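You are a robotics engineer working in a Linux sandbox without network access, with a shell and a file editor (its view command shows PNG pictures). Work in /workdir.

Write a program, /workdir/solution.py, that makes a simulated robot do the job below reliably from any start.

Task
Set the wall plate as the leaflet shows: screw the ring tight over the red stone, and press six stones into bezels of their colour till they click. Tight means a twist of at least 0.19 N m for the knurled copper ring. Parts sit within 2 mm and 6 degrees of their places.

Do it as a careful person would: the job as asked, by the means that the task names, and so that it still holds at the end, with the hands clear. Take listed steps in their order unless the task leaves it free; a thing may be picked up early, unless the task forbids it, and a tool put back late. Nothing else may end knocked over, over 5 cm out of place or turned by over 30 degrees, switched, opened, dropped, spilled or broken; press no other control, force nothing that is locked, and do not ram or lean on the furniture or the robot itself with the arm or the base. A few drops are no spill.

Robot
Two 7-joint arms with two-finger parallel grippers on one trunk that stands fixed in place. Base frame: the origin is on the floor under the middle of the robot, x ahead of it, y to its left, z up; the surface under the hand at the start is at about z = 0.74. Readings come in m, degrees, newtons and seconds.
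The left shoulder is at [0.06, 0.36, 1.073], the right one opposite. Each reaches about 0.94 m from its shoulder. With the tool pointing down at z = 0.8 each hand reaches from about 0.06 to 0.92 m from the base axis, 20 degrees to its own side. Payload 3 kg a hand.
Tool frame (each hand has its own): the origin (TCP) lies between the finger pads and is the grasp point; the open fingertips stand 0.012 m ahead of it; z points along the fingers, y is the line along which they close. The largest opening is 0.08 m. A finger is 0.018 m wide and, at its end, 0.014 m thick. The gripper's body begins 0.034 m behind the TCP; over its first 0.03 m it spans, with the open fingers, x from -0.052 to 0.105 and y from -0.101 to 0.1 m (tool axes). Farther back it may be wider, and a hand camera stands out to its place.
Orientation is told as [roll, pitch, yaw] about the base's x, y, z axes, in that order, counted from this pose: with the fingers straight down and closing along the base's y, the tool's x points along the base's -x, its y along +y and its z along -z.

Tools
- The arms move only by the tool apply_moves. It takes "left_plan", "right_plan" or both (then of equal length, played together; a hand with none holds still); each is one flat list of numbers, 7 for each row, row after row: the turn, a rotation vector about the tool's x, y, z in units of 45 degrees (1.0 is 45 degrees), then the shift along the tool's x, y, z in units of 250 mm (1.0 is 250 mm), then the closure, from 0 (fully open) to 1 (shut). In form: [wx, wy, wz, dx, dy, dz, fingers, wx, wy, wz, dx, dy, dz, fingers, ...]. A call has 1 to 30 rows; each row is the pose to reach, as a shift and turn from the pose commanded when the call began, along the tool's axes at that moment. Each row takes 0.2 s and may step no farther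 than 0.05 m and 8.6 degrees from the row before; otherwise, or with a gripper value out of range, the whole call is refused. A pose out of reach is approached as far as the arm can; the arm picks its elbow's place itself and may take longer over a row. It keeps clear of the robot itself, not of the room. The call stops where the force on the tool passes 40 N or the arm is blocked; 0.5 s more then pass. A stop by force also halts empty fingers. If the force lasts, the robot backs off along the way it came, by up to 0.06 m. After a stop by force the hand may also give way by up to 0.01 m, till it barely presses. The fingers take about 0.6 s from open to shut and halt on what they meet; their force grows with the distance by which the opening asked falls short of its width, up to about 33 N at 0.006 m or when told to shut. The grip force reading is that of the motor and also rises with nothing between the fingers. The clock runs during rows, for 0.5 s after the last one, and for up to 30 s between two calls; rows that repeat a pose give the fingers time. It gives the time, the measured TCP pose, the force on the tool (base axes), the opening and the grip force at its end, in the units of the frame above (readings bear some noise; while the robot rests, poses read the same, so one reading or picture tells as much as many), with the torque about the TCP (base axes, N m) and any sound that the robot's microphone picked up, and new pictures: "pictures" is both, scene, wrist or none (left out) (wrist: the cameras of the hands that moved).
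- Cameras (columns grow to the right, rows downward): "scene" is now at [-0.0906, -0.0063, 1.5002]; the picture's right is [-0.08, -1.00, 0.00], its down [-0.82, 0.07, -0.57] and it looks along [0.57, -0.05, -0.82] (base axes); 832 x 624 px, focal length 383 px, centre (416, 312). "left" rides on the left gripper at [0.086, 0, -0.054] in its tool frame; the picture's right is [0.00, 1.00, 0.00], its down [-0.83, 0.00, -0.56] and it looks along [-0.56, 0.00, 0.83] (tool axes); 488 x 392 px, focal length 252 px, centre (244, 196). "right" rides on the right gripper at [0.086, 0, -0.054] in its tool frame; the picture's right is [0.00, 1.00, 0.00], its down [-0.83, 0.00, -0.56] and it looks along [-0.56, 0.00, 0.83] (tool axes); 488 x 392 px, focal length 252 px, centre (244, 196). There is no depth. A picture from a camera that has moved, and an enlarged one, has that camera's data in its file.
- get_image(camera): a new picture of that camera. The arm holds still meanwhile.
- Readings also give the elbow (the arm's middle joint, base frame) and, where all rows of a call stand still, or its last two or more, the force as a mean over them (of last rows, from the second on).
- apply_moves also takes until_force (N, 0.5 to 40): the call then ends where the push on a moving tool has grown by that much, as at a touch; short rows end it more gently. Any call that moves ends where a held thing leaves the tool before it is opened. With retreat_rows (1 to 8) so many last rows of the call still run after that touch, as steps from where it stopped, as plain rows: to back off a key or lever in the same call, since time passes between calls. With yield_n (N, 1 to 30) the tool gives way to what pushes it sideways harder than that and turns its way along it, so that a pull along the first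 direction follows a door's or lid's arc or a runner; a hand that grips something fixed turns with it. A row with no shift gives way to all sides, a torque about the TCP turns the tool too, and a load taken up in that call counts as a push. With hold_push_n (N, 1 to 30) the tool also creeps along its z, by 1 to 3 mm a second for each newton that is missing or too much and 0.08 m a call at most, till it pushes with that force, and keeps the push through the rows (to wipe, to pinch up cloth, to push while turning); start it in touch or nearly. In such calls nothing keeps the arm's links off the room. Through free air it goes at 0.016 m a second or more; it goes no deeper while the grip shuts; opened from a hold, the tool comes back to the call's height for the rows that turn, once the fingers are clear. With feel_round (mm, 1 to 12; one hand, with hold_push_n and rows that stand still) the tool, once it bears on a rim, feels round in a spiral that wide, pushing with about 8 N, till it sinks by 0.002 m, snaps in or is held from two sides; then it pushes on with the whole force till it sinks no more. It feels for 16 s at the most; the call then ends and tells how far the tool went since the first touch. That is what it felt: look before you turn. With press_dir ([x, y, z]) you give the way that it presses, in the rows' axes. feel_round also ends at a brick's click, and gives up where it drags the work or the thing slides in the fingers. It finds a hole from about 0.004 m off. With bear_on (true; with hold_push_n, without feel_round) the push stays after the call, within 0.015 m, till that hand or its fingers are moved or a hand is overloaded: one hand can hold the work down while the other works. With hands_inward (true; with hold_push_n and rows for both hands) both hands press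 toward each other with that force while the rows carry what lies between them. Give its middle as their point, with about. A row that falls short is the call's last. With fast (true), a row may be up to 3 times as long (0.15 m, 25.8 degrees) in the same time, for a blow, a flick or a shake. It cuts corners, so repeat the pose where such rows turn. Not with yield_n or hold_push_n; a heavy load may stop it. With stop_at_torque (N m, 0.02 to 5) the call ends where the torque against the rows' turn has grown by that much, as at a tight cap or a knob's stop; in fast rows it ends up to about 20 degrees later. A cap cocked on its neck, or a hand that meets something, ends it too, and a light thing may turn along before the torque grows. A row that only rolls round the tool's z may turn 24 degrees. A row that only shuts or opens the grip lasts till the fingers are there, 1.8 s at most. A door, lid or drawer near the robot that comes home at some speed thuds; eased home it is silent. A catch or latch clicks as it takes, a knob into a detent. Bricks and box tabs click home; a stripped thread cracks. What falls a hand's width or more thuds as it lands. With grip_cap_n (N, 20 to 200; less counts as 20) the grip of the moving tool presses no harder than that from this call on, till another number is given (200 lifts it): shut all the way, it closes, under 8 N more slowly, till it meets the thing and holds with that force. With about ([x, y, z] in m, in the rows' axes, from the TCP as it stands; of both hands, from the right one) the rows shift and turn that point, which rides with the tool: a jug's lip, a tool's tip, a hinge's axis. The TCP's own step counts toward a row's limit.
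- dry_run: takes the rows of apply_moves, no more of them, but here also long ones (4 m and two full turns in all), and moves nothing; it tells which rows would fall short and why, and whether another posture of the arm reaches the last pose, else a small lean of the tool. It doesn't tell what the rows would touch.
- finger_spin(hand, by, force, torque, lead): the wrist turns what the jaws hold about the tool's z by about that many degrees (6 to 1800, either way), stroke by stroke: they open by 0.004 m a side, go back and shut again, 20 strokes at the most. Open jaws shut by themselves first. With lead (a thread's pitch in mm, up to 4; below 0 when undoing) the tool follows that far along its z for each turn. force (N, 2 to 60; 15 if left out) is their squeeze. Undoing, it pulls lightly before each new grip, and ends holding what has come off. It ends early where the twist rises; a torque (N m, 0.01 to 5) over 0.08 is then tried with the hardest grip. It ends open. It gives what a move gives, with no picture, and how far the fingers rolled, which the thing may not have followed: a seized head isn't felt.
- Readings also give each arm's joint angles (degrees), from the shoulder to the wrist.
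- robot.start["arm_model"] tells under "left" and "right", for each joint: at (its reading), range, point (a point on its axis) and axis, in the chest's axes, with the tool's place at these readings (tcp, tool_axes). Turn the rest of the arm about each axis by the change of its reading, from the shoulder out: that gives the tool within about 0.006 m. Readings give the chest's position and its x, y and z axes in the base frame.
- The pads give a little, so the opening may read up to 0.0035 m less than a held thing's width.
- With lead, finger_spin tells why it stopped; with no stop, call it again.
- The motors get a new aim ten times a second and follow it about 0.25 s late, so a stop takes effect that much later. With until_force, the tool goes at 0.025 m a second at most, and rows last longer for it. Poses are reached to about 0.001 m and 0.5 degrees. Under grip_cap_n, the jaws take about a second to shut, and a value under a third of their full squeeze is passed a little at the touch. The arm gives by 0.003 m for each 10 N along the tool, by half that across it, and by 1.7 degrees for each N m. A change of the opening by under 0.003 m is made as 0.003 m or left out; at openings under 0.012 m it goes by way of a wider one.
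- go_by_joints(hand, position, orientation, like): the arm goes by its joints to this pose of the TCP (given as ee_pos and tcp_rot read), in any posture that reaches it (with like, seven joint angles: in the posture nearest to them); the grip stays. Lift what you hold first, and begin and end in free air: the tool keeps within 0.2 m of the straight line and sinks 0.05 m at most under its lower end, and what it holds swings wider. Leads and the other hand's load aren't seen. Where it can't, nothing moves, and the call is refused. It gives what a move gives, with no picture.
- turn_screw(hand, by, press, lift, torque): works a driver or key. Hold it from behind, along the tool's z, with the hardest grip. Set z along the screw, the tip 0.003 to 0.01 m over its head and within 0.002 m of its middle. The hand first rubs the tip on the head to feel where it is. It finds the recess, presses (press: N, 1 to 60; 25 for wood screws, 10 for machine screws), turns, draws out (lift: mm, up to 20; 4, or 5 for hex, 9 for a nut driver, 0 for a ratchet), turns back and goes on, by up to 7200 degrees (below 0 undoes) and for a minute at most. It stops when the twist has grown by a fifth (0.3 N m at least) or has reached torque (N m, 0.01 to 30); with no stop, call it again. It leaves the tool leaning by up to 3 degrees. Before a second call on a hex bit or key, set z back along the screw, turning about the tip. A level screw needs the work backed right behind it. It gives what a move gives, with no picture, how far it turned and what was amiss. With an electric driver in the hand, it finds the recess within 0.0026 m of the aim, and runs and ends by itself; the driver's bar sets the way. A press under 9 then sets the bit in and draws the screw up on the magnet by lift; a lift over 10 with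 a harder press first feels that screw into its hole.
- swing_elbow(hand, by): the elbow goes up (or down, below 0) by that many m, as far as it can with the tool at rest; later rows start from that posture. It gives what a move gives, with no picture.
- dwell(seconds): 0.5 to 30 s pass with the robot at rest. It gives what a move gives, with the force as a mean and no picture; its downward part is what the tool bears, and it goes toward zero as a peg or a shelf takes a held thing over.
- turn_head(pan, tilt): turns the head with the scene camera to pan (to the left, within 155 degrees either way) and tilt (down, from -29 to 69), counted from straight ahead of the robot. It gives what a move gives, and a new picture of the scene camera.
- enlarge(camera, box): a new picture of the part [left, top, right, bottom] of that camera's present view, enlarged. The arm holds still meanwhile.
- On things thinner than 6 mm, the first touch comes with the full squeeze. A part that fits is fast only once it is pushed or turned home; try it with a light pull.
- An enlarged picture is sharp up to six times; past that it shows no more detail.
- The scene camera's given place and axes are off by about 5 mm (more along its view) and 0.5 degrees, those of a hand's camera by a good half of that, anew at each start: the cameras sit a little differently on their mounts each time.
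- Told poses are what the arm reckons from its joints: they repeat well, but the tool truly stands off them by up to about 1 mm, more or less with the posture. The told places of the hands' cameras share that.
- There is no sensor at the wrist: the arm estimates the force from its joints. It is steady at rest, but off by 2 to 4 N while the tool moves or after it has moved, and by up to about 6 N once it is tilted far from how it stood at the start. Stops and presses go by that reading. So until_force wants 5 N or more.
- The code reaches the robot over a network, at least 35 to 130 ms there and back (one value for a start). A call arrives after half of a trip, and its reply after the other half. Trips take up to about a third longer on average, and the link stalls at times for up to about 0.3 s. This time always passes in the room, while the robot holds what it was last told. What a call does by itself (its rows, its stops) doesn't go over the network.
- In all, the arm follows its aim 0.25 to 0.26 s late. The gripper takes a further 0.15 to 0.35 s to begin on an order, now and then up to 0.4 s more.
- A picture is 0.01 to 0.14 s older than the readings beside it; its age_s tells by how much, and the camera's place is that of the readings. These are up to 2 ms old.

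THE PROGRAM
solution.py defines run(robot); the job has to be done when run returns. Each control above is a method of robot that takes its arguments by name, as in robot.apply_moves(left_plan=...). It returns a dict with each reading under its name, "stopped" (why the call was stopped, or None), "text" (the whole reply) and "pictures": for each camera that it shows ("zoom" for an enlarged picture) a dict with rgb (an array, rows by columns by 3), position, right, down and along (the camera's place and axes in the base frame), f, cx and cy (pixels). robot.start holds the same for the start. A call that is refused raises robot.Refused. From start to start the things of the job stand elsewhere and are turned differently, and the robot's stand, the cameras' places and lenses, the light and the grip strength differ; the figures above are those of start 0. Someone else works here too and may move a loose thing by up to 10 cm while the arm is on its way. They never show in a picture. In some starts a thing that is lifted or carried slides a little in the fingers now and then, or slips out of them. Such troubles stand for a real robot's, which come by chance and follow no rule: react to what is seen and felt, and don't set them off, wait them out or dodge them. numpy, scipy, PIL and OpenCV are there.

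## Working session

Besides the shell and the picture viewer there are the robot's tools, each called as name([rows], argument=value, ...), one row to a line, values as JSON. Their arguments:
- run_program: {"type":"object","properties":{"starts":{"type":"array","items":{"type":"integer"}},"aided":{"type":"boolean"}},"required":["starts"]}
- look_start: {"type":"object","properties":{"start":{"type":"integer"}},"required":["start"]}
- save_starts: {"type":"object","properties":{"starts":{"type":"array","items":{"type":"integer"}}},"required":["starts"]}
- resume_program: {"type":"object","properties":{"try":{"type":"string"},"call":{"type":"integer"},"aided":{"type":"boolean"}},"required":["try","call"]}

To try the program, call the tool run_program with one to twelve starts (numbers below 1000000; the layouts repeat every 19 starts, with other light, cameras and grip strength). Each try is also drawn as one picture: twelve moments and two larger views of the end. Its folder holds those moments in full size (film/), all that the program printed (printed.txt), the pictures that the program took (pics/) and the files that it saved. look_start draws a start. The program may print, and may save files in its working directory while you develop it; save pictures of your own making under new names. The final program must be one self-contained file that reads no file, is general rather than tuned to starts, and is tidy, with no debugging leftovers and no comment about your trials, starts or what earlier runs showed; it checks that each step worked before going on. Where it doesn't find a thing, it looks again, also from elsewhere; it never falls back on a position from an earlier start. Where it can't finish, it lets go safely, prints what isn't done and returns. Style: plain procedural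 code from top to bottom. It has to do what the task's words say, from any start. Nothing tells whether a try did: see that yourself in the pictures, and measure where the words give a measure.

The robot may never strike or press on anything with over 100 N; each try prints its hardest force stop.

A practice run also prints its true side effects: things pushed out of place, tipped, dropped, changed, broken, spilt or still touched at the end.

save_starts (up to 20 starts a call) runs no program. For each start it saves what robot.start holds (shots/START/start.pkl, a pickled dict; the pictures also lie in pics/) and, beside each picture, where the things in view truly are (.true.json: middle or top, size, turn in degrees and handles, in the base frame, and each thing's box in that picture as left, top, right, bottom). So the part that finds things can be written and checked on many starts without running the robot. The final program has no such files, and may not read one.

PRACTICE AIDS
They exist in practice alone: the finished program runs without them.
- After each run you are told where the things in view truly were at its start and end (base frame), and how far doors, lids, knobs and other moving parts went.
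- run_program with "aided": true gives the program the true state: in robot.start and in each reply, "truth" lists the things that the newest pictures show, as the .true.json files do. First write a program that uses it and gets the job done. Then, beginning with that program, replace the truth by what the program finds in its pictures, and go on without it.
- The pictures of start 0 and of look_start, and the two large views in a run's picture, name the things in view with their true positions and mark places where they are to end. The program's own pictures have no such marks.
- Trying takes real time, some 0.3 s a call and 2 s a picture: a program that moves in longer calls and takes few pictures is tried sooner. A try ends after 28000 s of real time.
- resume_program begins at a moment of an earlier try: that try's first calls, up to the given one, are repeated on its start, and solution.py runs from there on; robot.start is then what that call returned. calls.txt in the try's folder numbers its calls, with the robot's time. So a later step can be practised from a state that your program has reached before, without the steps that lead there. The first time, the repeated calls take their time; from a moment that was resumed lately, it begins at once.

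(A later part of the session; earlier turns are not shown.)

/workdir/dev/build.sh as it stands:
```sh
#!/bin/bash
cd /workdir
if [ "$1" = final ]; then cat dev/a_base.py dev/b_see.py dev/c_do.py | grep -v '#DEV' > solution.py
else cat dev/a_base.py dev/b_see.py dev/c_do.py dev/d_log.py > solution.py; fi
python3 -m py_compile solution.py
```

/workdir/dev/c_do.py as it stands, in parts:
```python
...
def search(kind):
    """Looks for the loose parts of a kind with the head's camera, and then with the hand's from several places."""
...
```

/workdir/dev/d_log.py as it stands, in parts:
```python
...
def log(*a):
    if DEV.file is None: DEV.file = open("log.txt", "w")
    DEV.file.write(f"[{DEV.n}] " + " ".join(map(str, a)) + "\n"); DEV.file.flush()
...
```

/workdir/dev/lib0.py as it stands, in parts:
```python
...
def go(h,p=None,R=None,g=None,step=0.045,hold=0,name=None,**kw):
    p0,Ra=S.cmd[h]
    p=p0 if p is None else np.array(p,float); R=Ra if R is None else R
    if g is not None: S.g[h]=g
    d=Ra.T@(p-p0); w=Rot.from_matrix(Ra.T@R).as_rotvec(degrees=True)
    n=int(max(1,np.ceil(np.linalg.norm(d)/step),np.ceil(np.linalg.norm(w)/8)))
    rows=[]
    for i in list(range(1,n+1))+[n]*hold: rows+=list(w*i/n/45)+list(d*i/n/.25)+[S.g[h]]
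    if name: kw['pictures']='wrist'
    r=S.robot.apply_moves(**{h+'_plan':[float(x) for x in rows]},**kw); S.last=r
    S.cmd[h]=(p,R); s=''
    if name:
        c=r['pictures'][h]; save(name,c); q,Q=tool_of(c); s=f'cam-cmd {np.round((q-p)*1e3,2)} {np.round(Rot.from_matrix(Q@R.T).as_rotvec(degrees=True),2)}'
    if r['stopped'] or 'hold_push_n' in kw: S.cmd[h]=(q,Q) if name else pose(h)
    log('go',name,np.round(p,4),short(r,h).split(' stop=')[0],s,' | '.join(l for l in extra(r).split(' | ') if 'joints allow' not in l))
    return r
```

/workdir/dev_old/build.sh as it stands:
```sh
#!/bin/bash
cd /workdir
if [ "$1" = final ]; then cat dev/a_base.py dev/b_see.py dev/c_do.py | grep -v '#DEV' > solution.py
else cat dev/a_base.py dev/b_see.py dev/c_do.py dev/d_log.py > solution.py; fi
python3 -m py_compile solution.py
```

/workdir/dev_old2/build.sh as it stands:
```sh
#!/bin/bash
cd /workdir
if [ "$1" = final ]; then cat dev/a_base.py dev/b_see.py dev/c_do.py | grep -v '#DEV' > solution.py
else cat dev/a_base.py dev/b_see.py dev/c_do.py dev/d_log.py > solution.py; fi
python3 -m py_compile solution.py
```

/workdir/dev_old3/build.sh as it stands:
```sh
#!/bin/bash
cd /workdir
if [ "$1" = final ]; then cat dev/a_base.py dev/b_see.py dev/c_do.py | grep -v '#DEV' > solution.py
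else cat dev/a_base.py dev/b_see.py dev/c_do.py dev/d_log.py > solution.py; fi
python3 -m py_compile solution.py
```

```bash
cd /workdir && awk '/\] stroke 0/{f=1} f{print} /\] tight /{exit}' runs/019_start23/log.txt | sed -E "s/ e=\[[^]]*\]//; s/p=\[[^,]*, [^,]*, /z=/; s/'hold_push_n'/P/; s/'stop_at_torque'/T/" | grep -v '\] plate' | tail -48 | cut -c1-190; grep -n 'hover\|sight ring' runs/019_start23/log.txt | head -4
```

```text
[95]   . t=119.3 r n=2 z=0.7702] r=[0.1, 0.1, -59.9] F=[2.5, -1.3, 0.0] Tz=-0.11 o=0.0486 g=0.0   
[96]   . t=121.2 r n=7 z=0.7702] r=[0.0, -0.1, 100.3] F=[1.7, -1.4, 0.7] Tz=-0.02 o=0.0486 g=0.0   
[98]   . t=122.3 r n=2 z=0.7681] r=[0.0, -0.1, 99.7] F=[1.3, -1.1, 0.8] Tz=0.22 o=0.0486 g=0.0 {'until_force': 8}  
[99]   . t=124.2 r n=2 z=0.7682] r=[0.1, -0.1, 99.7] F=[1.5, -1.4, 0.9] Tz=0.22 o=0.041 g=24.5   
[99] stroke 478 0.041  
[100]   . t=127.5 r n=14 z=0.7666] r=[0.3, 0.3, -60.0] F=[-0.9, -0.4, 8.0] Tz=0.08 o=0.0407 g=24.0 {P: 8, T: 0.4}  
[101]   . t=129.3 r n=2 z=0.7665] r=[0.3, 0.3, -59.9] F=[1.8, 0.5, 0.5] Tz=0.09 o=0.0486 g=0.0   
[102]   . t=130.2 r n=2 z=0.7707] r=[0.3, 0.3, -59.9] F=[1.4, 0.1, -0.1] Tz=0.01 o=0.0486 g=0.2   
[103]   . t=132.2 r n=7 z=0.7706] r=[-0.2, 0.2, 100.6] F=[1.3, -0.7, 0.8] Tz=0.01 o=0.0486 g=0.0   
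[105]   . t=133.3 r n=2 z=0.7671] r=[0.2, -0.5, 99.5] F=[1.1, -0.5, 0.3] Tz=0.05 o=0.0486 g=0.0 {'until_force': 8}  
[106]   . t=135.2 r n=2 z=0.7671] r=[0.2, -0.5, 99.5] F=[0.1, -1.2, 1.4] Tz=0.06 o=0.041 g=24.6   
[106] stroke 638 0.041  
[107]   . t=139.3 r n=14 z=0.7654] r=[0.1, 0.4, -60.0] F=[-1.0, -4.4, 6.6] Tz=-0.05 o=0.0407 g=23.9 {P: 8, T: 0.4}  
[108]   . t=141.6 r n=2 z=0.7654] r=[0.1, 0.4, -60.0] F=[1.8, -1.0, -0.2] Tz=-0.02 o=0.0486 g=0.0   
[109]   . t=142.7 r n=2 z=0.7687] r=[0.1, 0.4, -60.0] F=[2.2, -0.6, -0.9] Tz=-0.11 o=0.0486 g=0.0   
[110]   . t=144.8 r n=7 z=0.7691] r=[0.1, -0.4, 100.0] F=[2.1, 0.6, 0.3] Tz=0.08 o=0.0486 g=0.0   
[112]   . t=145.9 r n=2 z=0.7668] r=[0.2, 0.1, 99.8] F=[2.4, -0.1, 0.5] Tz=0.06 o=0.0486 g=0.1 {'until_force': 8}  
[113]   . t=147.3 r n=2 z=0.7669] r=[0.2, 0.1, 99.8] F=[0.9, -0.5, 1.4] Tz=0.07 o=0.041 g=25.2   
[113] stroke 797 0.041  
[114]   . t=151.8 r n=14 z=0.7652] r=[0.1, 0.0, -59.8] F=[-1.1, -3.6, 6.8] Tz=0.08 o=0.0407 g=25.3 {P: 8, T: 0.4}  
[115]   . t=153.6 r n=2 z=0.7652] r=[0.1, 0.0, -59.7] F=[1.9, 0.0, 0.0] Tz=0.1 o=0.0486 g=0.0   
[116]   . t=154.6 r n=2 z=0.7692] r=[0.1, 0.0, -59.7] F=[1.5, -0.4, 0.0] Tz=-0.05 o=0.0486 g=0.0   
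[117]   . t=156.5 r n=7 z=0.7693] r=[-0.2, 0.0, 100.4] F=[0.6, -1.0, 0.2] Tz=0.11 o=0.0486 g=0.0   
[119]   . t=157.6 r n=2 z=0.7667] r=[0.3, -0.2, 99.4] F=[0.1, -2.1, 0.0] Tz=0.22 o=0.0486 g=0.0 {'until_force': 8}  
[120]   . t=159.4 r n=2 z=0.7666] r=[0.4, -0.2, 99.4] F=[1.4, -1.5, 0.2] Tz=0.19 o=0.041 g=25.1   
[120] stroke 957 0.041  
[121]   . t=162.0 r n=10 z=0.7649] r=[0.1, 0.2, 69.7] F=[1.2, -0.9, 7.4] Tz=0.04 o=0.0407 g=24.1 {P: 8, T: 0.24}  
[122]   . t=164.9 r n=10 z=0.7645] r=[0.0, 0.2, 39.6] F=[2.6, -2.2, 6.4] Tz=0.16 o=0.0407 g=24.3 {P: 8, T: 0.24}  
[123]   . t=167.5 r n=10 z=0.7645] r=[0.0, 0.0, 9.7] F=[3.3, -2.1, 6.9] Tz=0.03 o=0.0407 g=24.7 {P: 8, T: 0.24}  
[124]   . t=171.2 r n=10 z=0.7642] r=[0.0, 0.1, -20.5] F=[2.8, -4.6, 8.2] Tz=0.27 o=0.0407 g=24.1 {P: 8, T: 0.24}  
[125]   . t=172.0 r n=1 z=0.7641] r=[0.0, -0.1, -22.6] F=[3.0, -4.1, 10.4] Tz=0.17 o=0.0407 g=23.9 {P: 10}  
[125] tighten 1079 [0.14] loose 0.03 0.7641
[126]   . t=172.7 r n=1 z=0.7641] r=[0.0, 0.0, -24.5] F=[-0.5, -4.5, 11.3] Tz=0.1 o=0.0407 g=24.3 {P: 10}  
[126] tighten 1081 [0.14 0.07] loose 0.03 0.7641
[127]   . t=173.5 r n=1 z=0.764] r=[-0.1, 0.2, -26.5] F=[0.7, -4.5, 9.2] Tz=0.21 o=0.0407 g=23.9 {P: 10}  
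[127] tighten 1083 [0.14 0.07 0.18] loose 0.03 0.764
[128]   . t=174.2 r n=1 z=0.764] r=[-0.1, 0.1, -28.4] F=[0.4, -4.5, 9.7] Tz=0.15 o=0.0407 g=24.5 {P: 10}  
[128] tighten 1085 [0.14 0.07 0.18 0.12] loose 0.03 0.764
[129]   . t=174.9 r n=1 z=0.764] r=[0.0, 0.0, -30.2] F=[0.0, -3.9, 9.8] Tz=0.25 o=0.0407 g=24.8 {P: 10}  
[129] tighten 1087 [0.14 0.07 0.18 0.12 0.22] loose 0.03 0.764
[130]   . t=175.7 r n=1 z=0.7639] r=[-0.1, 0.2, -32.4] F=[-0.8, -4.4, 11.6] Tz=0.27 o=0.0407 g=24.2 {P: 10}  
[130] tighten 1089 [0.14 0.07 0.18 0.12 0.22 0.24] loose 0.03 0.7639
[131]   . t=176.4 r n=1 z=0.7639] r=[-0.1, 0.0, -34.5] F=[0.7, -4.8, 9.8] Tz=0.33 o=0.0407 g=24.2 {P: 10}  
[131] tighten 1091 [0.14 0.07 0.18 0.12 0.22 0.24 0.3 ] loose 0.03 0.7639
[132]   . t=177.2 r n=1 z=0.7639] r=[-0.1, 0.0, -37.7] F=[0.5, -5.0, 9.6] Tz=0.07 o=0.0407 g=24.3 {P: 10}  
[133]   . t=179.4 r n=2 z=0.764] r=[-0.1, 0.0, -37.6] F=[0.9, -1.6, 1.3] Tz=0.05 o=0.0497 g=0.1   
[134]   . t=180.3 r n=2 z=0.7996] r=[-0.1, 0.0, -37.7] F=[1.4, 0.5, 0.7] Tz=0.11 o=0.0497 g=0.1   
[135] tight 1091  
37:[44] hover 0 [-0.13 -0.38]
54:[60] sight ring [ 0.3419 -0.1561  0.74  ] rough [ 0.23 -0.09] 0.69 
56:[62] hover 0 [ 0.58 -0.02]
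150:[141] hover 0 [ 0.5  -0.24]
```

```bash
cd /workdir && grep -h '\] tight \|\] stroke 0' runs/01[2358]_*/log.txt | sed -E 's/TRUE \[[^]]*\] d=\[[^]]*\]//g; s/tilt [^ ]*//g' | cut -c1-100 | paste - - | head -30; ls runs | tr '\n' ' '
```

```text
[65] stroke 0 0.0413  yaw 168.0   yaw -87.0 	[124] tight 1114  yaw 150.0   yaw -87.0 
[65] stroke 0 0.0409  yaw 43.0   yaw -92.0 	[125] tight 1096  yaw 29.0   yaw -92.0 
[65] stroke 0 0.0407  yaw 95.0   yaw -90.0 	[129] tight 1112  yaw 74.0   yaw -90.0 
[66] stroke 0 0.0413  yaw -70.0   yaw 178.0 	[121] tight 1120  yaw -87.0   yaw 178.0 
[85] stroke 0 0.0411  yaw -142.0   yaw -91.0 	[145] tight 1095  yaw -161.0   yaw -90.0 
[66] stroke 0 0.041  yaw -22.0   yaw -87.0 	[133] tight 1098  yaw -41.0   yaw -87.0 
[65] stroke 0 0.0411  yaw -165.0   yaw 161.0 	[129] tight 1141  yaw 179.0   yaw 161.0 
[65] stroke 0 0.0412  yaw -96.0   yaw -75.0 	[128] tight 1084  yaw -102.0   yaw -75.0 
[65] stroke 0 0.0406  yaw -59.0   yaw -93.0 	[127] tight 1104  yaw -73.0   yaw -93.0 
[73] stroke 0 0.0413  yaw 12.0   yaw -94.0 	[127] tight 1102  yaw -7.0   yaw -94.0 
[66] stroke 0 0.0407  yaw -26.0   yaw -93.0 	[134] tight 1106  yaw -47.0   yaw -93.0 
[65] stroke 0 0.0409  yaw 134.0   yaw 76.0 	[124] tight 1119  yaw 94.0   yaw 75.0 
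[88] stroke 0 0.0408  yaw 144.0   yaw -92.0 	[155] tight 1103  yaw 126.0   yaw -92.0 
[67] stroke 0 0.0409  yaw -34.0   yaw 1.0 	[129] tight 1149  yaw -53.0   yaw 1.0 
[65] stroke 0 0.0409  yaw 147.0   yaw -93.0 	[136] tight 1140  yaw 129.0   yaw -92.0 
[65] stroke 0 0.0408  yaw -7.0   yaw -164.0 	[132] tight 1145  yaw -26.0   yaw -164.0 
[65] stroke 0 0.0404  yaw 178.0   yaw -99.0 	[119] tight 1103  yaw 160.0   yaw -98.0 
[65] stroke 0 0.041  yaw -22.0   yaw -87.0 	[119] tight 1099  yaw -42.0   yaw -87.0 
[65] stroke 0 0.041  yaw 42.0   yaw -113.0 	[119] tight 1097  yaw 29.0   yaw -113.0 
[299] stroke 0 0.0409  yaw 3.0   yaw -95.0 	[373] tight 1119  yaw -10.0   yaw -95.0 
002_start0 003_start0 004_start0 005_start0 006_start0 007_start0 008_start0 009_start0 010_start0 011_start1 011_start2 011_start7 012_start1 012_start2 012_start3 013_start10 013_start11 013_start4 013_start5 013_start6 013_start7 013_start8 013_start9 014_start11 014_start6 015_start12 015_start13 015_start14 015_start15 015_start16 015_start17 015_start18 015_start4 015_start5 016_start13 016_start2 017_start16 017_start3 018_start10 018_start16 018_start3 019_start19 019_start20 019_start21 019_start22 019_start23 019_start24 
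```

```bash
cd /workdir && cat > dev/tw.py <<'EOF'
import re,glob,sys
import numpy as np
loose=[]
for pat in sys.argv[1:]:
  for d in sorted(glob.glob('/workdir/runs/'+pat)):
    try: L=open(d+'/log.txt').read().splitlines()
    except OSError: continue
    i=[k for k,l in enumerate(L) if '] stroke 0' in l]; j=[k for k,l in enumerate(L) if '] tight ' in l]
    if not i or not j: continue
    i,j=i[0],j[0]
    ys=lambda l:[float(x) for x in re.findall(r'yaw (\S+)',l)]
    a,b=ys(L[i]),ys(L[j])
    true=((a[0]-a[1])-(b[0]-b[1])+180)%360-180 if len(a)==2==len(b) else None
    R=[(float(re.search(r'Tz=(\S+)',l)[1]),float(re.search(r' o=(\S+)',l)[1]),float(re.search(r' g=(\S+)',l)[1])) for l in L[i:j] if ' Tz=' in l]
    diffs=[round(p[0]-q[0],2) for p,q in zip(R,R[1:]) if p[1]<0.043 and q[1]>0.047]
    loose+=diffs[:-1]
    print(d.split('/')[-1],'true',true,'count',L[j].split()[2],'grip',max(r[2] for r in R),'diff',diffs[-1],'others',diffs[:-1], 'plate',a[1:],b[1:])
print(np.mean(loose),np.std(loose))
EOF
python3 dev/tw.py '01[1-9]_*'
```

```text
012_start1 true 18.0 count 1114 grip 22.3 diff 0.37 others [-0.01, -0.03, 0.04, -0.03, 0.01, -0.01] plate [-87.0] [-87.0]
012_start2 true 14.0 count 1096 grip 32.7 diff 0.17 others [-0.03, 0.0, 0.0, 0.01, 0.0, 0.01] plate [-92.0] [-92.0]
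012_start3 true 21.0 count 1112 grip 43.3 diff 0.54 others [0.0, -0.05, 0.0, 0.0, -0.02, 0.05] plate [-90.0] [-90.0]
013_start10 true 17.0 count 1120 grip 27.4 diff 0.38 others [0.03, 0.02, -0.03, -0.04, -0.01, -0.03] plate [178.0] [178.0]
013_start11 true 20.0 count 1095 grip 42.3 diff 0.37 others [-0.01, 0.03, 0.03, -0.01, 0.01, 0.06] plate [-91.0] [-90.0]
013_start4 true 19.0 count 1098 grip 42.6 diff 0.56 others [0.0, 0.0, 0.02, 0.02, -0.01, 0.03] plate [-87.0] [-87.0]
013_start6 true 16.0 count 1141 grip 26.6 diff 0.36 others [-0.03, 0.0, -0.02, -0.01, -0.02, 0.0, 0.06] plate [161.0] [161.0]
013_start7 true 6.0 count 1084 grip 30.4 diff 0.13 others [-0.01, 0.03, -0.01, 0.03, -0.03, 0.05] plate [-75.0] [-75.0]
013_start8 true 14.0 count 1104 grip 38.5 diff 0.35 others [-0.01, -0.03, -0.02, -0.03, -0.01, -0.03] plate [-93.0] [-93.0]
013_start9 true 19.0 count 1102 grip 33.3 diff 0.28 others [-0.04, -0.02, 0.0, 0.01, -0.01, 0.01] plate [-94.0] [-94.0]
015_start12 true 21.0 count 1106 grip 30.4 diff 0.49 others [0.01, -0.03, -0.03, -0.01, 0.0, 0.01] plate [-93.0] [-93.0]
015_start13 true 39.0 count 1119 grip 41.8 diff 0.63 others [0.03, 0.0, -0.01, -0.01, -0.04, 0.03] plate [76.0] [75.0]
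015_start14 true 18.0 count 1103 grip 43.4 diff 0.22 others [-0.09, 0.0, 0.03, -0.02, 0.03, -0.03] plate [-92.0] [-92.0]
015_start15 true 19.0 count 1149 grip 26.4 diff 0.23 others [-0.01, -0.02, -0.03, -0.04, -0.01, 0.02, 0.09] plate [1.0] [1.0]
015_start16 true 19.0 count 1140 grip 27.6 diff 0.35 others [0.05, -0.04, 0.02, 0.04, 0.0, -0.02, 0.12] plate [-93.0] [-92.0]
015_start17 true 19.0 count 1145 grip 22.5 diff 0.25 others [-0.03, 0.02, 0.01, 0.02, -0.01, 0.02, 0.15] plate [-164.0] [-164.0]
015_start18 true 19.0 count 1103 grip 43.5 diff 0.44 others [-0.03, 0.0, 0.02, -0.03, -0.03, 0.01] plate [-99.0] [-98.0]
015_start4 true 20.0 count 1099 grip 42.2 diff 0.57 others [-0.02, 0.01, 0.01, 0.03, 0.0, 0.02] plate [-87.0] [-87.0]
015_start5 true 13.0 count 1097 grip 28.4 diff 0.19 others [-0.02, -0.03, -0.01, -0.03, 0.02, 0.02] plate [-113.0] [-113.0]
018_start16 true 13.0 count 1119 grip 27.4 diff 0.19 others [0.02, 0.0, 0.02, 0.0, 0.01, 0.0] plate [-95.0] [-95.0]
019_start19 true None count 1113 grip 25.5 diff 0.37 others [-0.02, 0.02, 0.0, 0.01, 0.03, 0.02] plate [] []
019_start20 true None count 1100 grip 29.5 diff 0.33 others [0.0, 0.02, 0.01, -0.02, -0.02, 0.04] plate [] []
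019_start21 true None count 1107 grip 32.4 diff 0.37 others [0.01, -0.03, -0.04, -0.03, 0.0, -0.02] plate [] []
019_start22 true None count 1112 grip 23.4 diff 0.39 others [0.01, -0.01, -0.07, 0.0, 0.0, -0.01] plate [] []
019_start23 true None count 1091 grip 25.3 diff 0.02 others [-0.03, -0.01, -0.03, -0.01, -0.03, -0.02] plate [] []
019_start24 true None count 1119 grip 25.3 diff 0.39 others [0.0, 0.0, 0.01, -0.02, -0.04, -0.02] plate [] []
-0.001125 0.02979067597420374
```

```bash
cd /workdir && awk '/\] stroke 9/{f=1} f{print} /\] tight /{exit}' runs/015_start13/log.txt | sed -E "s/ e=\[[^]]*\]//; s/p=\[[^,]*, [^,]*, /z=/; s/'hold_push_n'/P/; s/'stop_at_torque'/T/; s/TRUE \[[^]]*\] d=\[[^]]*\]//g" | grep -v '\] plate\|tighten' | cut -c1-170; grep '\] stroke' runs/015_start13/log.txt | sed -E 's/TRUE \[[^]]*\] d=\[[^]]*\]//g' | cut -c1-70; for r in 013_start4 015_start17; do grep '\] stroke 9' runs/$r/log.txt | cut -c1-40; grep -n 'stop_at_torque.*0.24' runs/$r/calls.txt | head -1 | cut -c1-200; done; sed -n '108,116p' runs/013_start4/calls.txt | cut -c1-200
```

```text
[107] stroke 959 0.0403  yaw -104.0 tilt 0  yaw 76.0 tilt 0
[108]   . t=146.5 r n=10 z=0.766] r=[0.3, -0.3, 69.3] F=[-3.6, -1.2, 7.9] Tz=0.01 o=0.0403 g=40.8 {P: 8, T: 0.24}  
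[109]   . t=149.1 r n=10 z=0.7659] r=[0.2, -0.3, 39.5] F=[-2.7, -3.6, 7.0] Tz=0.02 o=0.0403 g=40.9 {P: 8, T: 0.24}  
[110]   . t=151.6 r n=10 z=0.7658] r=[0.4, 0.1, 9.4] F=[-6.2, -3.3, 7.1] Tz=-0.16 o=0.0403 g=40.8 {P: 8, T: 0.24}  
[111]   . t=153.8 r n=10 z=0.7657] r=[0.4, 0.1, -4.7] F=[-1.8, -0.9, -1.4] Tz=-0.05 o=0.0403 g=41.3 {P: 8, T: 0.24}  stopped in row 6 (right hand): the torque grew by the
[112]   . t=154.5 r n=1 z=0.7657] r=[0.4, 0.1, -6.7] F=[-7.8, -4.0, 11.5] Tz=0.03 o=0.0403 g=41.0 {P: 10}  
[113]   . t=155.3 r n=1 z=0.7657] r=[0.4, 0.1, -8.6] F=[-5.0, -3.3, 8.9] Tz=0.02 o=0.0403 g=40.9 {P: 10}  
[114]   . t=156.0 r n=1 z=0.7657] r=[0.4, 0.1, -10.4] F=[-4.3, -4.2, 11.0] Tz=0.14 o=0.0403 g=40.5 {P: 10}  
[115]   . t=156.8 r n=1 z=0.7657] r=[0.4, 0.0, -12.5] F=[-4.0, -2.2, 7.0] Tz=-0.03 o=0.0403 g=40.6 {P: 10}  
[116]   . t=160.1 r n=10 z=0.7656] r=[0.4, 0.5, -42.3] F=[-3.7, -4.0, 8.0] Tz=0.18 o=0.0403 g=40.7 {P: 8, T: 0.24}  
[117]   . t=161.8 r n=6 z=0.7655] r=[0.4, 0.4, -55.9] F=[-1.6, -1.7, -0.4] Tz=-0.07 o=0.0403 g=40.8 {P: 8, T: 0.24}  stopped in row 6 (right hand): the torque grew by the
[118]   . t=162.6 r n=1 z=0.7654] r=[0.5, 0.4, -56.4] F=[-2.6, -4.0, 8.3] Tz=0.57 o=0.0403 g=40.5 {P: 10}  
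[119]   . t=163.3 r n=1 z=0.7653] r=[0.5, 0.3, -58.2] F=[-4.2, -4.4, 11.2] Tz=0.6 o=0.0403 g=41.0 {P: 10}  
[120]   . t=164.1 r n=1 z=0.7652] r=[0.6, 0.2, -60.3] F=[-4.4, -1.8, 10.4] Tz=0.58 o=0.0403 g=41.8 {P: 10}  
[121]   . t=164.8 r n=1 z=0.7649] r=[0.5, 0.3, -63.1] F=[-3.3, -2.9, 9.9] Tz=0.46 o=0.0406 g=41.3 {P: 10}  
[122]   . t=167.0 r n=2 z=0.7649] r=[0.4, 0.3, -63.0] F=[-0.3, 1.1, -1.1] Tz=-0.17 o=0.0496 g=0.1   
[123]   . t=168.0 r n=2 z=0.8007] r=[0.4, 0.3, -64.3] F=[0.1, -1.5, -0.1] Tz=-0.07 o=0.0496 g=0.1   
[124] tight 1119  yaw 94.0 tilt 0  yaw 75.0 tilt 0
[65] stroke 0 0.0409  yaw 134.0 tilt 0  yaw 76.0 tilt 0
[72] stroke 159 0.0406  yaw -26.0 tilt 0  yaw 76.0 tilt 0
[79] stroke 319 0.0406  yaw 173.0 tilt 0  yaw 76.0 tilt 0
[86] stroke 478 0.0409  yaw 16.0 tilt 0  yaw 76.0 tilt 0
[93] stroke 638 0.0412  yaw -144.0 tilt 0  yaw 76.0 tilt 0
[100] stroke 798 0.0409  yaw 56.0 tilt 0  yaw 76.0 tilt 0
[107] stroke 959 0.0403  yaw -104.0 tilt 0  yaw 76.0 tilt 0
[120] stroke 973 0.0411 TRUE [0.501, -0.
[112] stroke 959 0.0413 TRUE [0.493, -0.
108 133.5 s apply_moves
109 135.2 s apply_moves
110 137.7 s apply_moves
111 140.3 s apply_moves
112 143.7 s apply_moves
113 146.2 s apply_moves
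114 148.8 s apply_moves
115 150.3 s apply_moves
116 152.1 s apply_moves
```

```bash
cd /workdir && for r in 013_start4 015_start17; do awk '/\] stroke 9/{f=1} f{print} /\] tight /{exit}' runs/$r/log.txt | sed -E "s/ e=\[[^]]*\]//; s/p=\[[^,]*, [^,]*, /z=/; s/F=\[[^]]*\]//; s/'hold_push_n'/P/; s/'stop_at_torque'/T/; s/TRUE \[[^]]*\] d=\[[^]]*\]//g" | grep -v '\] plate\|tighten' | cut -c1-110; echo; done; grep ' 17[0-9]\.\| 18[0-9]\.' runs/013_start4/calls.txt | tr '\n' ';'; echo;  grep ' 15[0-9]\.\| 16[0-9]\.' runs/015_start17/calls.txt | tr '\n' ';'
```

```text
[120] stroke 973 0.0411  yaw 86.0 tilt 0  yaw -87.0 tilt 0
[121]   . t=160.8 r n=10 z=0.7666] r=[0.3, -0.2, 69.5]  Tz=0.02 o=0.0411 g=42.0 {P: 8, T: 0.24}  
[122]   . t=163.3 r n=10 z=0.7666] r=[0.3, 0.0, 39.7]  Tz=0.1 o=0.0411 g=42.0 {P: 8, T: 0.24}  
[123]   . t=165.9 r n=10 z=0.7665] r=[0.3, 0.2, 9.6]  Tz=0.0 o=0.0411 g=42.0 {P: 8, T: 0.24}  
[124]   . t=169.8 r n=10 z=0.7663] r=[0.3, 0.5, -16.9]  Tz=0.05 o=0.0411 g=42.6 {P: 8, T: 0.24}  stopped in ro
[125]   . t=170.5 r n=1 z=0.7663] r=[0.3, 0.4, -18.5]  Tz=0.18 o=0.0411 g=42.1 {P: 10}  
[126]   . t=171.3 r n=1 z=0.7663] r=[0.3, 0.3, -20.2]  Tz=0.06 o=0.0411 g=42.0 {P: 10}  
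[127]   . t=172.1 r n=1 z=0.7663] r=[0.4, 0.2, -22.3]  Tz=0.38 o=0.0411 g=41.8 {P: 10}  
[128]   . t=172.8 r n=1 z=0.7663] r=[0.3, 0.6, -24.2]  Tz=0.34 o=0.0411 g=41.7 {P: 10}  
[129]   . t=173.6 r n=1 z=0.7662] r=[0.3, 0.4, -26.1]  Tz=0.33 o=0.0411 g=41.9 {P: 10}  
[130]   . t=174.4 r n=1 z=0.7662] r=[0.2, 0.3, -29.1]  Tz=0.45 o=0.0411 g=42.1 {P: 10}  
[131]   . t=176.2 r n=2 z=0.7662] r=[0.2, 0.3, -29.2]  Tz=-0.11 o=0.0501 g=0.0   
[132]   . t=177.1 r n=2 z=0.8027] r=[0.2, 0.3, -29.7]  Tz=0.02 o=0.0501 g=0.0   
[133] tight 1098  yaw -41.0 tilt 0  yaw -87.0 tilt 0

[112] stroke 959 0.0413  yaw 144.0 tilt 0  yaw -164.0 tilt 0
[113]   . t=154.4 r n=10 z=0.7662] r=[-0.2, -0.5, 69.8]  Tz=0.09 o=0.0411 g=21.5 {P: 8, T: 0.24}  
[114]   . t=157.7 r n=10 z=0.7659] r=[0.0, -0.5, 39.7]  Tz=0.22 o=0.0411 g=22.3 {P: 8, T: 0.24}  
[115]   . t=160.3 r n=10 z=0.7656] r=[0.3, -0.5, 9.8]  Tz=0.22 o=0.041 g=21.9 {P: 8, T: 0.24}  
[116]   . t=162.9 r n=10 z=0.7645] r=[0.4, -0.2, -20.4]  Tz=0.15 o=0.0406 g=21.1 {P: 8, T: 0.24}  
[117]   . t=165.4 r n=10 z=0.7644] r=[0.4, -0.2, -50.1]  Tz=0.35 o=0.0406 g=20.9 {P: 8, T: 0.24}  
[118]   . t=166.8 r n=4 z=0.7643] r=[0.3, 0.1, -59.9]  Tz=0.33 o=0.0406 g=20.7 {P: 8, T: 0.24}  
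[119]   . t=168.4 r n=2 z=0.7645] r=[0.3, 0.1, -60.0]  Tz=0.18 o=0.0486 g=0.2   
[120]   . t=169.3 r n=2 z=0.7671] r=[0.3, 0.1, -60.0]  Tz=0.01 o=0.0486 g=0.1   
[121]   . t=171.3 r n=7 z=0.7671] r=[-0.4, -0.2, 100.5]  Tz=0.19 o=0.0486 g=0.0   
[123]   . t=172.4 r n=2 z=0.766] r=[0.2, 0.1, 99.5]  Tz=0.27 o=0.0486 g=0.0 {'until_force': 8}  
[124]   . t=173.8 r n=2 z=0.7661] r=[0.2, 0.1, 99.4]  Tz=0.28 o=0.0411 g=22.5   
[124] stroke 1119 0.0411  yaw -9.0 tilt 0  yaw -164.0 tilt 0
[125]   . t=176.5 r n=10 z=0.7644] r=[0.0, 0.1, 78.2]  Tz=0.01 o=0.0406 g=21.7 {P: 8, T: 0.24}  stopped in row
[126]   . t=177.3 r n=1 z=0.7643] r=[-0.1, 0.1, 77.4]  Tz=0.56 o=0.0406 g=21.8 {P: 10}  
[127]   . t=178.1 r n=1 z=0.7643] r=[-0.2, 0.0, 75.5]  Tz=0.59 o=0.0406 g=22.3 {P: 10}  
[128]   . t=178.8 r n=1 z=0.764] r=[-0.3, 0.0, 73.4]  Tz=0.53 o=0.041 g=21.9 {P: 10}  
[129]   . t=179.6 r n=1 z=0.7633] r=[-0.1, 0.0, 70.2]  Tz=0.35 o=0.0414 g=22.1 {P: 10}  
[130]   . t=181.2 r n=2 z=0.7632] r=[-0.1, -0.1, 70.2]  Tz=0.1 o=0.0502 g=0.0   
[131]   . t=182.1 r n=2 z=0.7991] r=[-0.1, -0.1, 69.7]  Tz=0.24 o=0.0502 g=0.1   
[132] tight 1145  yaw -26.0 tilt 0  yaw -164.0 tilt 0

126 170.5 s apply_moves;127 171.3 s apply_moves;128 172.1 s apply_moves;129 172.8 s apply_moves;130 173.6 s apply_moves;131 174.4 s apply_moves;132 176.2 s apply_moves;133 177.1 s apply_moves;134 177.2 s get_image;135 178.4 s apply_moves;136 180.4 s apply_moves;137 180.4 s get_image;138 180.5 s enlarge;139 181.7 s apply_moves;140 182.0 s get_image;141 184.0 s apply_moves;142 185.3 s apply_moves;143 185.4 s enlarge;144 186.6 s apply_moves;145 186.7 s enlarge;146 189.5 s apply_moves;147 189.5 s get_image;
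112 150.1 s apply_moves;113 151.8 s apply_moves;114 154.4 s apply_moves;115 157.7 s apply_moves;116 160.3 s apply_moves;117 162.9 s apply_moves;118 165.4 s apply_moves;119 166.8 s apply_moves;120 168.4 s apply_moves;121 169.3 s apply_moves;
```

```bash
cd /workdir && cat > solution.py <<'EOF'
import numpy as np
def run(robot):
    f = open("log.txt", "w")
    def mv(rows, **o):
        r = robot.apply_moves(right_plan=[float(v) for row in rows for v in row], **o)
        return r
    r = robot.start
    y0 = r["right_tcp_rot"][2]
    for k in range(20):
        r = mv([[0, 0, 1.5 / 45, 0, 0, 0, 1], [0, 0, 3 / 45, 0, 0, 0, 1]], hold_push_n=8)
        held, yaw, z, heard = r["right_ft_torque"][2], r["right_tcp_rot"][2], r["right_ee_pos"][2], r.get("heard")
        r = mv([[0, 0, 0, 0, 0, 0, 1 - 0.049 / 0.08]] * 2)
        rel = r["right_ft_torque"][2]
        t = robot.get_image(camera="right")["truth"]
        ring = [x["yaw"] for x in t if "copper" in x["name"]]; plate = [x["yaw"] for x in t if "engraved" in x["name"]]
        f.write(f"hand {y0 - yaw:.1f} z {z} ring {ring} plate {plate} held {held} diff {held - rel:.2f} {heard or ''}\n"); f.flush()
        r = mv([[0, 0, 0, 0, 0, 0, 1]] * 2)
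EOF
```

```text
(no output)
```

resume_program(try="013_start4", call=124, aided=true)

```text
start 4: the program ran to its end; ended at 260 s after 80 calls; force stops 0; side effects: sp ring is still touched; picture: runs/020_start4/film.png
truly, at the start (base frame, m): engraved wall plate middle [0.5, -0.141, 0.748], turned -87.0 degrees; large red stone middle [0.362, -0.062, 0.752], turned -3.0 degrees; teal stone middle [0.273, -0.008, 0.749], turned -90.0 degrees; blue stone middle [0.355, -0.219, 0.749], turned -177.0 degrees; green stone middle [0.267, -0.265, 0.749], turned -57.0 degrees; teal stone middle [0.318, -0.29, 0.749], turned 11.0 degrees; blue stone middle [0.435, 0.08, 0.749], turned 95.0 degrees; green stone middle [0.561, -0.267, 0.749], turned 108.0 degrees; knurled copper ring middle [0.342, -0.156, 0.746], turned -21.0 degrees; wall plate leaflet middle [0.76, -0.082, 0.873], turned -87.0 degrees; polish flask middle [0.625, -0.417, 0.787], turned -90.0 degrees; white stone middle [0.555, 0.015, 0.749], turned -90.0 degrees; round brass pill case middle [0.61, 0.14, 0.749], turned -90.0 degrees; rouge stick middle [0.625, -0.497, 0.775], turned -90.0 degrees; yellow stone middle [0.485, -0.255, 0.749], turned -90.0 degrees; brown mailer right lid wing middle [0.542, 0.251, 0.741], turned to 0.0 degrees (shut 90.0, open 0.0)
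truly, at the end (base frame, m): engraved wall plate middle [0.501, -0.142, 0.748], turned -89.0 degrees; large red stone middle [0.501, -0.142, 0.759], turned -5.0 degrees; teal stone middle [0.273, -0.008, 0.749], turned -90.0 degrees; blue stone middle [0.355, -0.219, 0.749], turned -177.0 degrees; green stone middle [0.267, -0.265, 0.749], turned -57.0 degrees; teal stone middle [0.318, -0.29, 0.749], turned 11.0 degrees; blue stone middle [0.435, 0.08, 0.749], turned 95.0 degrees; green stone middle [0.561, -0.267, 0.749], turned 108.0 degrees; knurled copper ring middle [0.501, -0.142, 0.753], turned -48.0 degrees; yellow stone middle [0.485, -0.255, 0.749], turned -90.0 degrees; white stone middle [0.555, 0.015, 0.749], turned -90.0 degrees; wall plate leaflet middle [0.76, -0.082, 0.873], turned -87.0 degrees; polish flask middle [0.625, -0.417, 0.787], turned -90.0 degrees; round brass pill case middle [0.61, 0.14, 0.749], turned -90.0 degrees; brown mailer left inner wall middle [0.38, 0.526, 0.741], turned to -0.0 degrees (shut 90.0, open 0.0); brown mailer left wall top middle [0.38, 0.493, 0.741], turned to -0.0 degrees (shut 90.0, open 0.0)
truly, parts that move: brown mailer right lid wing turns from 90 (shut) to 0 (open) degrees: 0 at the start, 0 to 0 on the way, 0 at the end; brown mailer right inner wall turns from 90 (shut) to 0 (open) degrees: -0 at the start, -0 to -0 on the way, -0 at the end; brown mailer right wall top turns from 90 (shut) to 0 (open) degrees: -0 at the start, -0 to -0 on the way, -0 at the end; brown mailer left inner wall turns from 90 (shut) to 0 (open) degrees: -0 at the start, -0 to -0 on the way, -0 at the end; brown mailer left wall top turns from 90 (shut) to 0 (open) degrees: -0 at the start, -0 to -0 on the way, -0 at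 the end; brown mailer left front ear turns from 90 (shut) to 0 (open) degrees: -0 at the start, -0 to -0 on the way, -0 at the end; brown mailer left outer wall turns from 90 (shut) to 0 (open) degrees: -0 at the start, -0 to -0 on the way, -0 at the end; brown mailer left back ear turns from 90 (shut) to 0 (open) degrees: 0 at the start, 0 to 0 on the way, 0 at the end
```

resume_program(try="015_start17", call=117, aided=true)

```text
start 17: the program ran to its end; ended at 253 s after 80 calls; force stops 0; side effects: sp ring is still touched; picture: runs/021_start17/film.png
truly, at the start (base frame, m): engraved wall plate middle [0.494, -0.017, 0.748], turned -164.0 degrees; large red stone middle [0.437, 0.181, 0.752], turned 102.0 degrees; teal stone middle [0.347, 0.158, 0.749], turned 0.0 degrees; blue stone middle [0.342, -0.169, 0.749], turned -135.0 degrees; green stone middle [0.314, 0.11, 0.749], turned 41.0 degrees; teal stone middle [0.365, -0.01, 0.749], turned 49.0 degrees; blue stone middle [0.27, 0.133, 0.749], turned -1.0 degrees; green stone middle [0.486, 0.138, 0.749], turned 28.0 degrees; knurled copper ring middle [0.276, 0.198, 0.746], turned 3.0 degrees; brown mailer right lid wing middle [0.543, 0.351, 0.741], turned to 0.0 degrees (shut 90.0, open 0.0); brown mailer right back ear middle [0.461, 0.343, 0.741], turned to 0.0 degrees (shut 90.0, open 0.0); brown mailer lid middle [0.542, 0.445, 0.741], turned to -0.0 degrees (shut 90.0, open 0.0); brown mailer back wall middle [0.462, 0.445, 0.741], turned to -0.0 degrees (shut 90.0, open 0.0); brown mailer tuck flap middle [0.619, 0.445, 0.741], turned to -0.0 degrees (shut 90.0, open 0.0); brown mailer right outer wall middle [0.38, 0.331, 0.741], turned to -0.0 degrees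 (shut 90.0, open 0.0); brown mailer middle [0.38, 0.445, 0.741], turned -90.0 degrees
truly, at the end (base frame, m): engraved wall plate middle [0.494, -0.017, 0.748], turned -164.0 degrees; large red stone middle [0.493, -0.017, 0.759], turned 102.0 degrees; teal stone middle [0.347, 0.158, 0.749], turned 0.0 degrees; blue stone middle [0.342, -0.169, 0.749], turned -135.0 degrees; green stone middle [0.314, 0.11, 0.749], turned 41.0 degrees; teal stone middle [0.365, -0.01, 0.749], turned 49.0 degrees; blue stone middle [0.27, 0.133, 0.749], turned -1.0 degrees; green stone middle [0.486, 0.138, 0.749], turned 28.0 degrees; knurled copper ring middle [0.494, -0.017, 0.753], turned -26.0 degrees; yellow stone middle [0.485, -0.155, 0.749], turned -90.0 degrees; white stone middle [0.555, 0.115, 0.749], turned -90.0 degrees; wall plate leaflet middle [0.726, -0.01, 0.873], turned -92.0 degrees; round brass pill case middle [0.61, 0.24, 0.749], turned -90.0 degrees; brown mailer right inner wall middle [0.38, 0.264, 0.741], turned to -0.0 degrees (shut 90.0, open 0.0); brown mailer left outer wall middle [0.38, 0.559, 0.741], turned to -0.0 degrees (shut 90.0, open 0.0); brown mailer left wall top middle [0.38, 0.593, 0.741], turned to -0.0 degrees (shut 90.0, open 0.0)
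truly, parts that move: brown mailer right lid wing turns from 90 (shut) to 0 (open) degrees: 0 at the start, 0 to 0 on the way, 0 at the end; brown mailer right back ear turns from 90 (shut) to 0 (open) degrees: 0 at the start, 0 to 0 on the way, 0 at the end; brown mailer lid turns from 90 (shut) to 0 (open) degrees: -0 at the start, -0 to -0 on the way, -0 at the end; brown mailer back wall turns from 90 (shut) to 0 (open) degrees: -0 at the start, -0 to -0 on the way, -0 at the end; brown mailer tuck flap turns from 90 (shut) to 0 (open) degrees: -0 at the start, -0 to -0 on the way, -0 at the end; brown mailer right outer wall turns from 90 (shut) to 0 (open) degrees: -0 at the start, -0 to -0 on the way, -0 at the end; brown mailer right wall top turns from 90 (shut) to 0 (open) degrees: -0 at the start, -0 to -0 on the way, -0 at the end; brown mailer left front ear turns from 90 (shut) to 0 (open) degrees: -0 at the start, -0 to -0 on the way, -0 at the end
```

```bash
cd /workdir && dev/build.sh && for d in runs/02[01]_*; do echo $d; cat $d/log.txt; done
```

```text
runs/020_start4
hand 3.1 z 0.7664 ring [-6.0] plate [-87.0] held -0.02 diff 0.00 
hand 6.0 z 0.7664 ring [-9.0] plate [-87.0] held -0.03 diff 0.02 
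hand 9.0 z 0.7663 ring [-12.0] plate [-87.0] held 0.06 diff 0.03 
hand 12.1 z 0.7663 ring [-16.0] plate [-87.0] held -0.08 diff -0.03 
hand 14.8 z 0.7663 ring [-18.0] plate [-87.0] held 0.08 diff 0.03 
hand 17.8 z 0.7663 ring [-21.0] plate [-87.0] held 0.06 diff 0.09 
hand 20.8 z 0.7663 ring [-24.0] plate [-87.0] held 0.2 diff 0.13 
hand 23.8 z 0.7663 ring [-27.0] plate [-87.0] held 0.09 diff 0.17 
hand 26.6 z 0.7664 ring [-30.0] plate [-87.0] held 0.2 diff 0.15 
hand 29.8 z 0.7664 ring [-33.0] plate [-87.0] held 0.08 diff 0.09 
hand 32.5 z 0.7664 ring [-36.0] plate [-87.0] held 0.27 diff 0.42 
hand 35.2 z 0.7664 ring [-38.0] plate [-87.0] held 0.31 diff 0.27 
hand 38.1 z 0.7663 ring [-40.0] plate [-87.0] held 0.48 diff 0.45 
hand 41.3 z 0.7659 ring [-41.0] plate [-87.0] held 0.43 diff 0.38 
hand 44.4 z 0.7657 ring [-41.0] plate [-87.0] held 0.34 diff 0.31 
hand 47.6 z 0.7656 ring [-41.0] plate [-87.0] held 0.04 diff 0.11 
hand 50.4 z 0.7653 ring [-41.0] plate [-87.0] held 0.35 diff 0.37 
hand 52.9 z 0.7652 ring [-43.0] plate [-88.0] held 0.45 diff 0.49 
hand 55.9 z 0.7649 ring [-45.0] plate [-88.0] held 0.58 diff 0.58 
hand 58.6 z 0.7648 ring [-48.0] plate [-89.0] held 0.7 diff 0.68 
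runs/021_start17
hand 2.6 z 0.7645 ring [27.0] plate [-164.0] held -0.01 diff -0.08 
hand 5.7 z 0.7645 ring [24.0] plate [-164.0] held 0.04 diff 0.04 
hand 8.9 z 0.7645 ring [21.0] plate [-164.0] held 0.1 diff 0.00 
hand 11.6 z 0.7644 ring [19.0] plate [-164.0] held 0.22 diff 0.00 
hand 14.6 z 0.7644 ring [15.0] plate [-164.0] held 0.15 diff 0.03 
hand 17.8 z 0.7644 ring [12.0] plate [-164.0] held 0.09 diff 0.04 
hand 20.7 z 0.7644 ring [10.0] plate [-164.0] held 0.24 diff 0.04 
hand 23.9 z 0.7644 ring [6.0] plate [-164.0] held 0.16 diff 0.02 
hand 26.6 z 0.7644 ring [4.0] plate [-164.0] held 0.15 diff -0.02 
hand 29.9 z 0.7644 ring [0.0] plate [-164.0] held 0.23 diff 0.05 
hand 32.7 z 0.7644 ring [-2.0] plate [-164.0] held 0.18 diff 0.04 
hand 35.7 z 0.7644 ring [-5.0] plate [-164.0] held 0.28 diff 0.06 
hand 38.7 z 0.7644 ring [-8.0] plate [-164.0] held 0.31 diff 0.08 
hand 41.5 z 0.7643 ring [-11.0] plate [-164.0] held 0.37 diff 0.11 
hand 44.5 z 0.7643 ring [-14.0] plate [-164.0] held 0.37 diff 0.14 
hand 47.4 z 0.7642 ring [-16.0] plate [-164.0] held 0.34 diff 0.15 
hand 50.3 z 0.7642 ring [-19.0] plate [-164.0] held 0.59 diff 0.29 
hand 53.3 z 0.7642 ring [-22.0] plate [-164.0] held 0.67 diff 0.37 
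hand 56.2 z 0.7643 ring [-24.0] plate [-164.0] held 0.6 diff 0.41 
hand 59.0 z 0.7643 ring [-26.0] plate [-164.0] held 0.7 diff 0.47 
```

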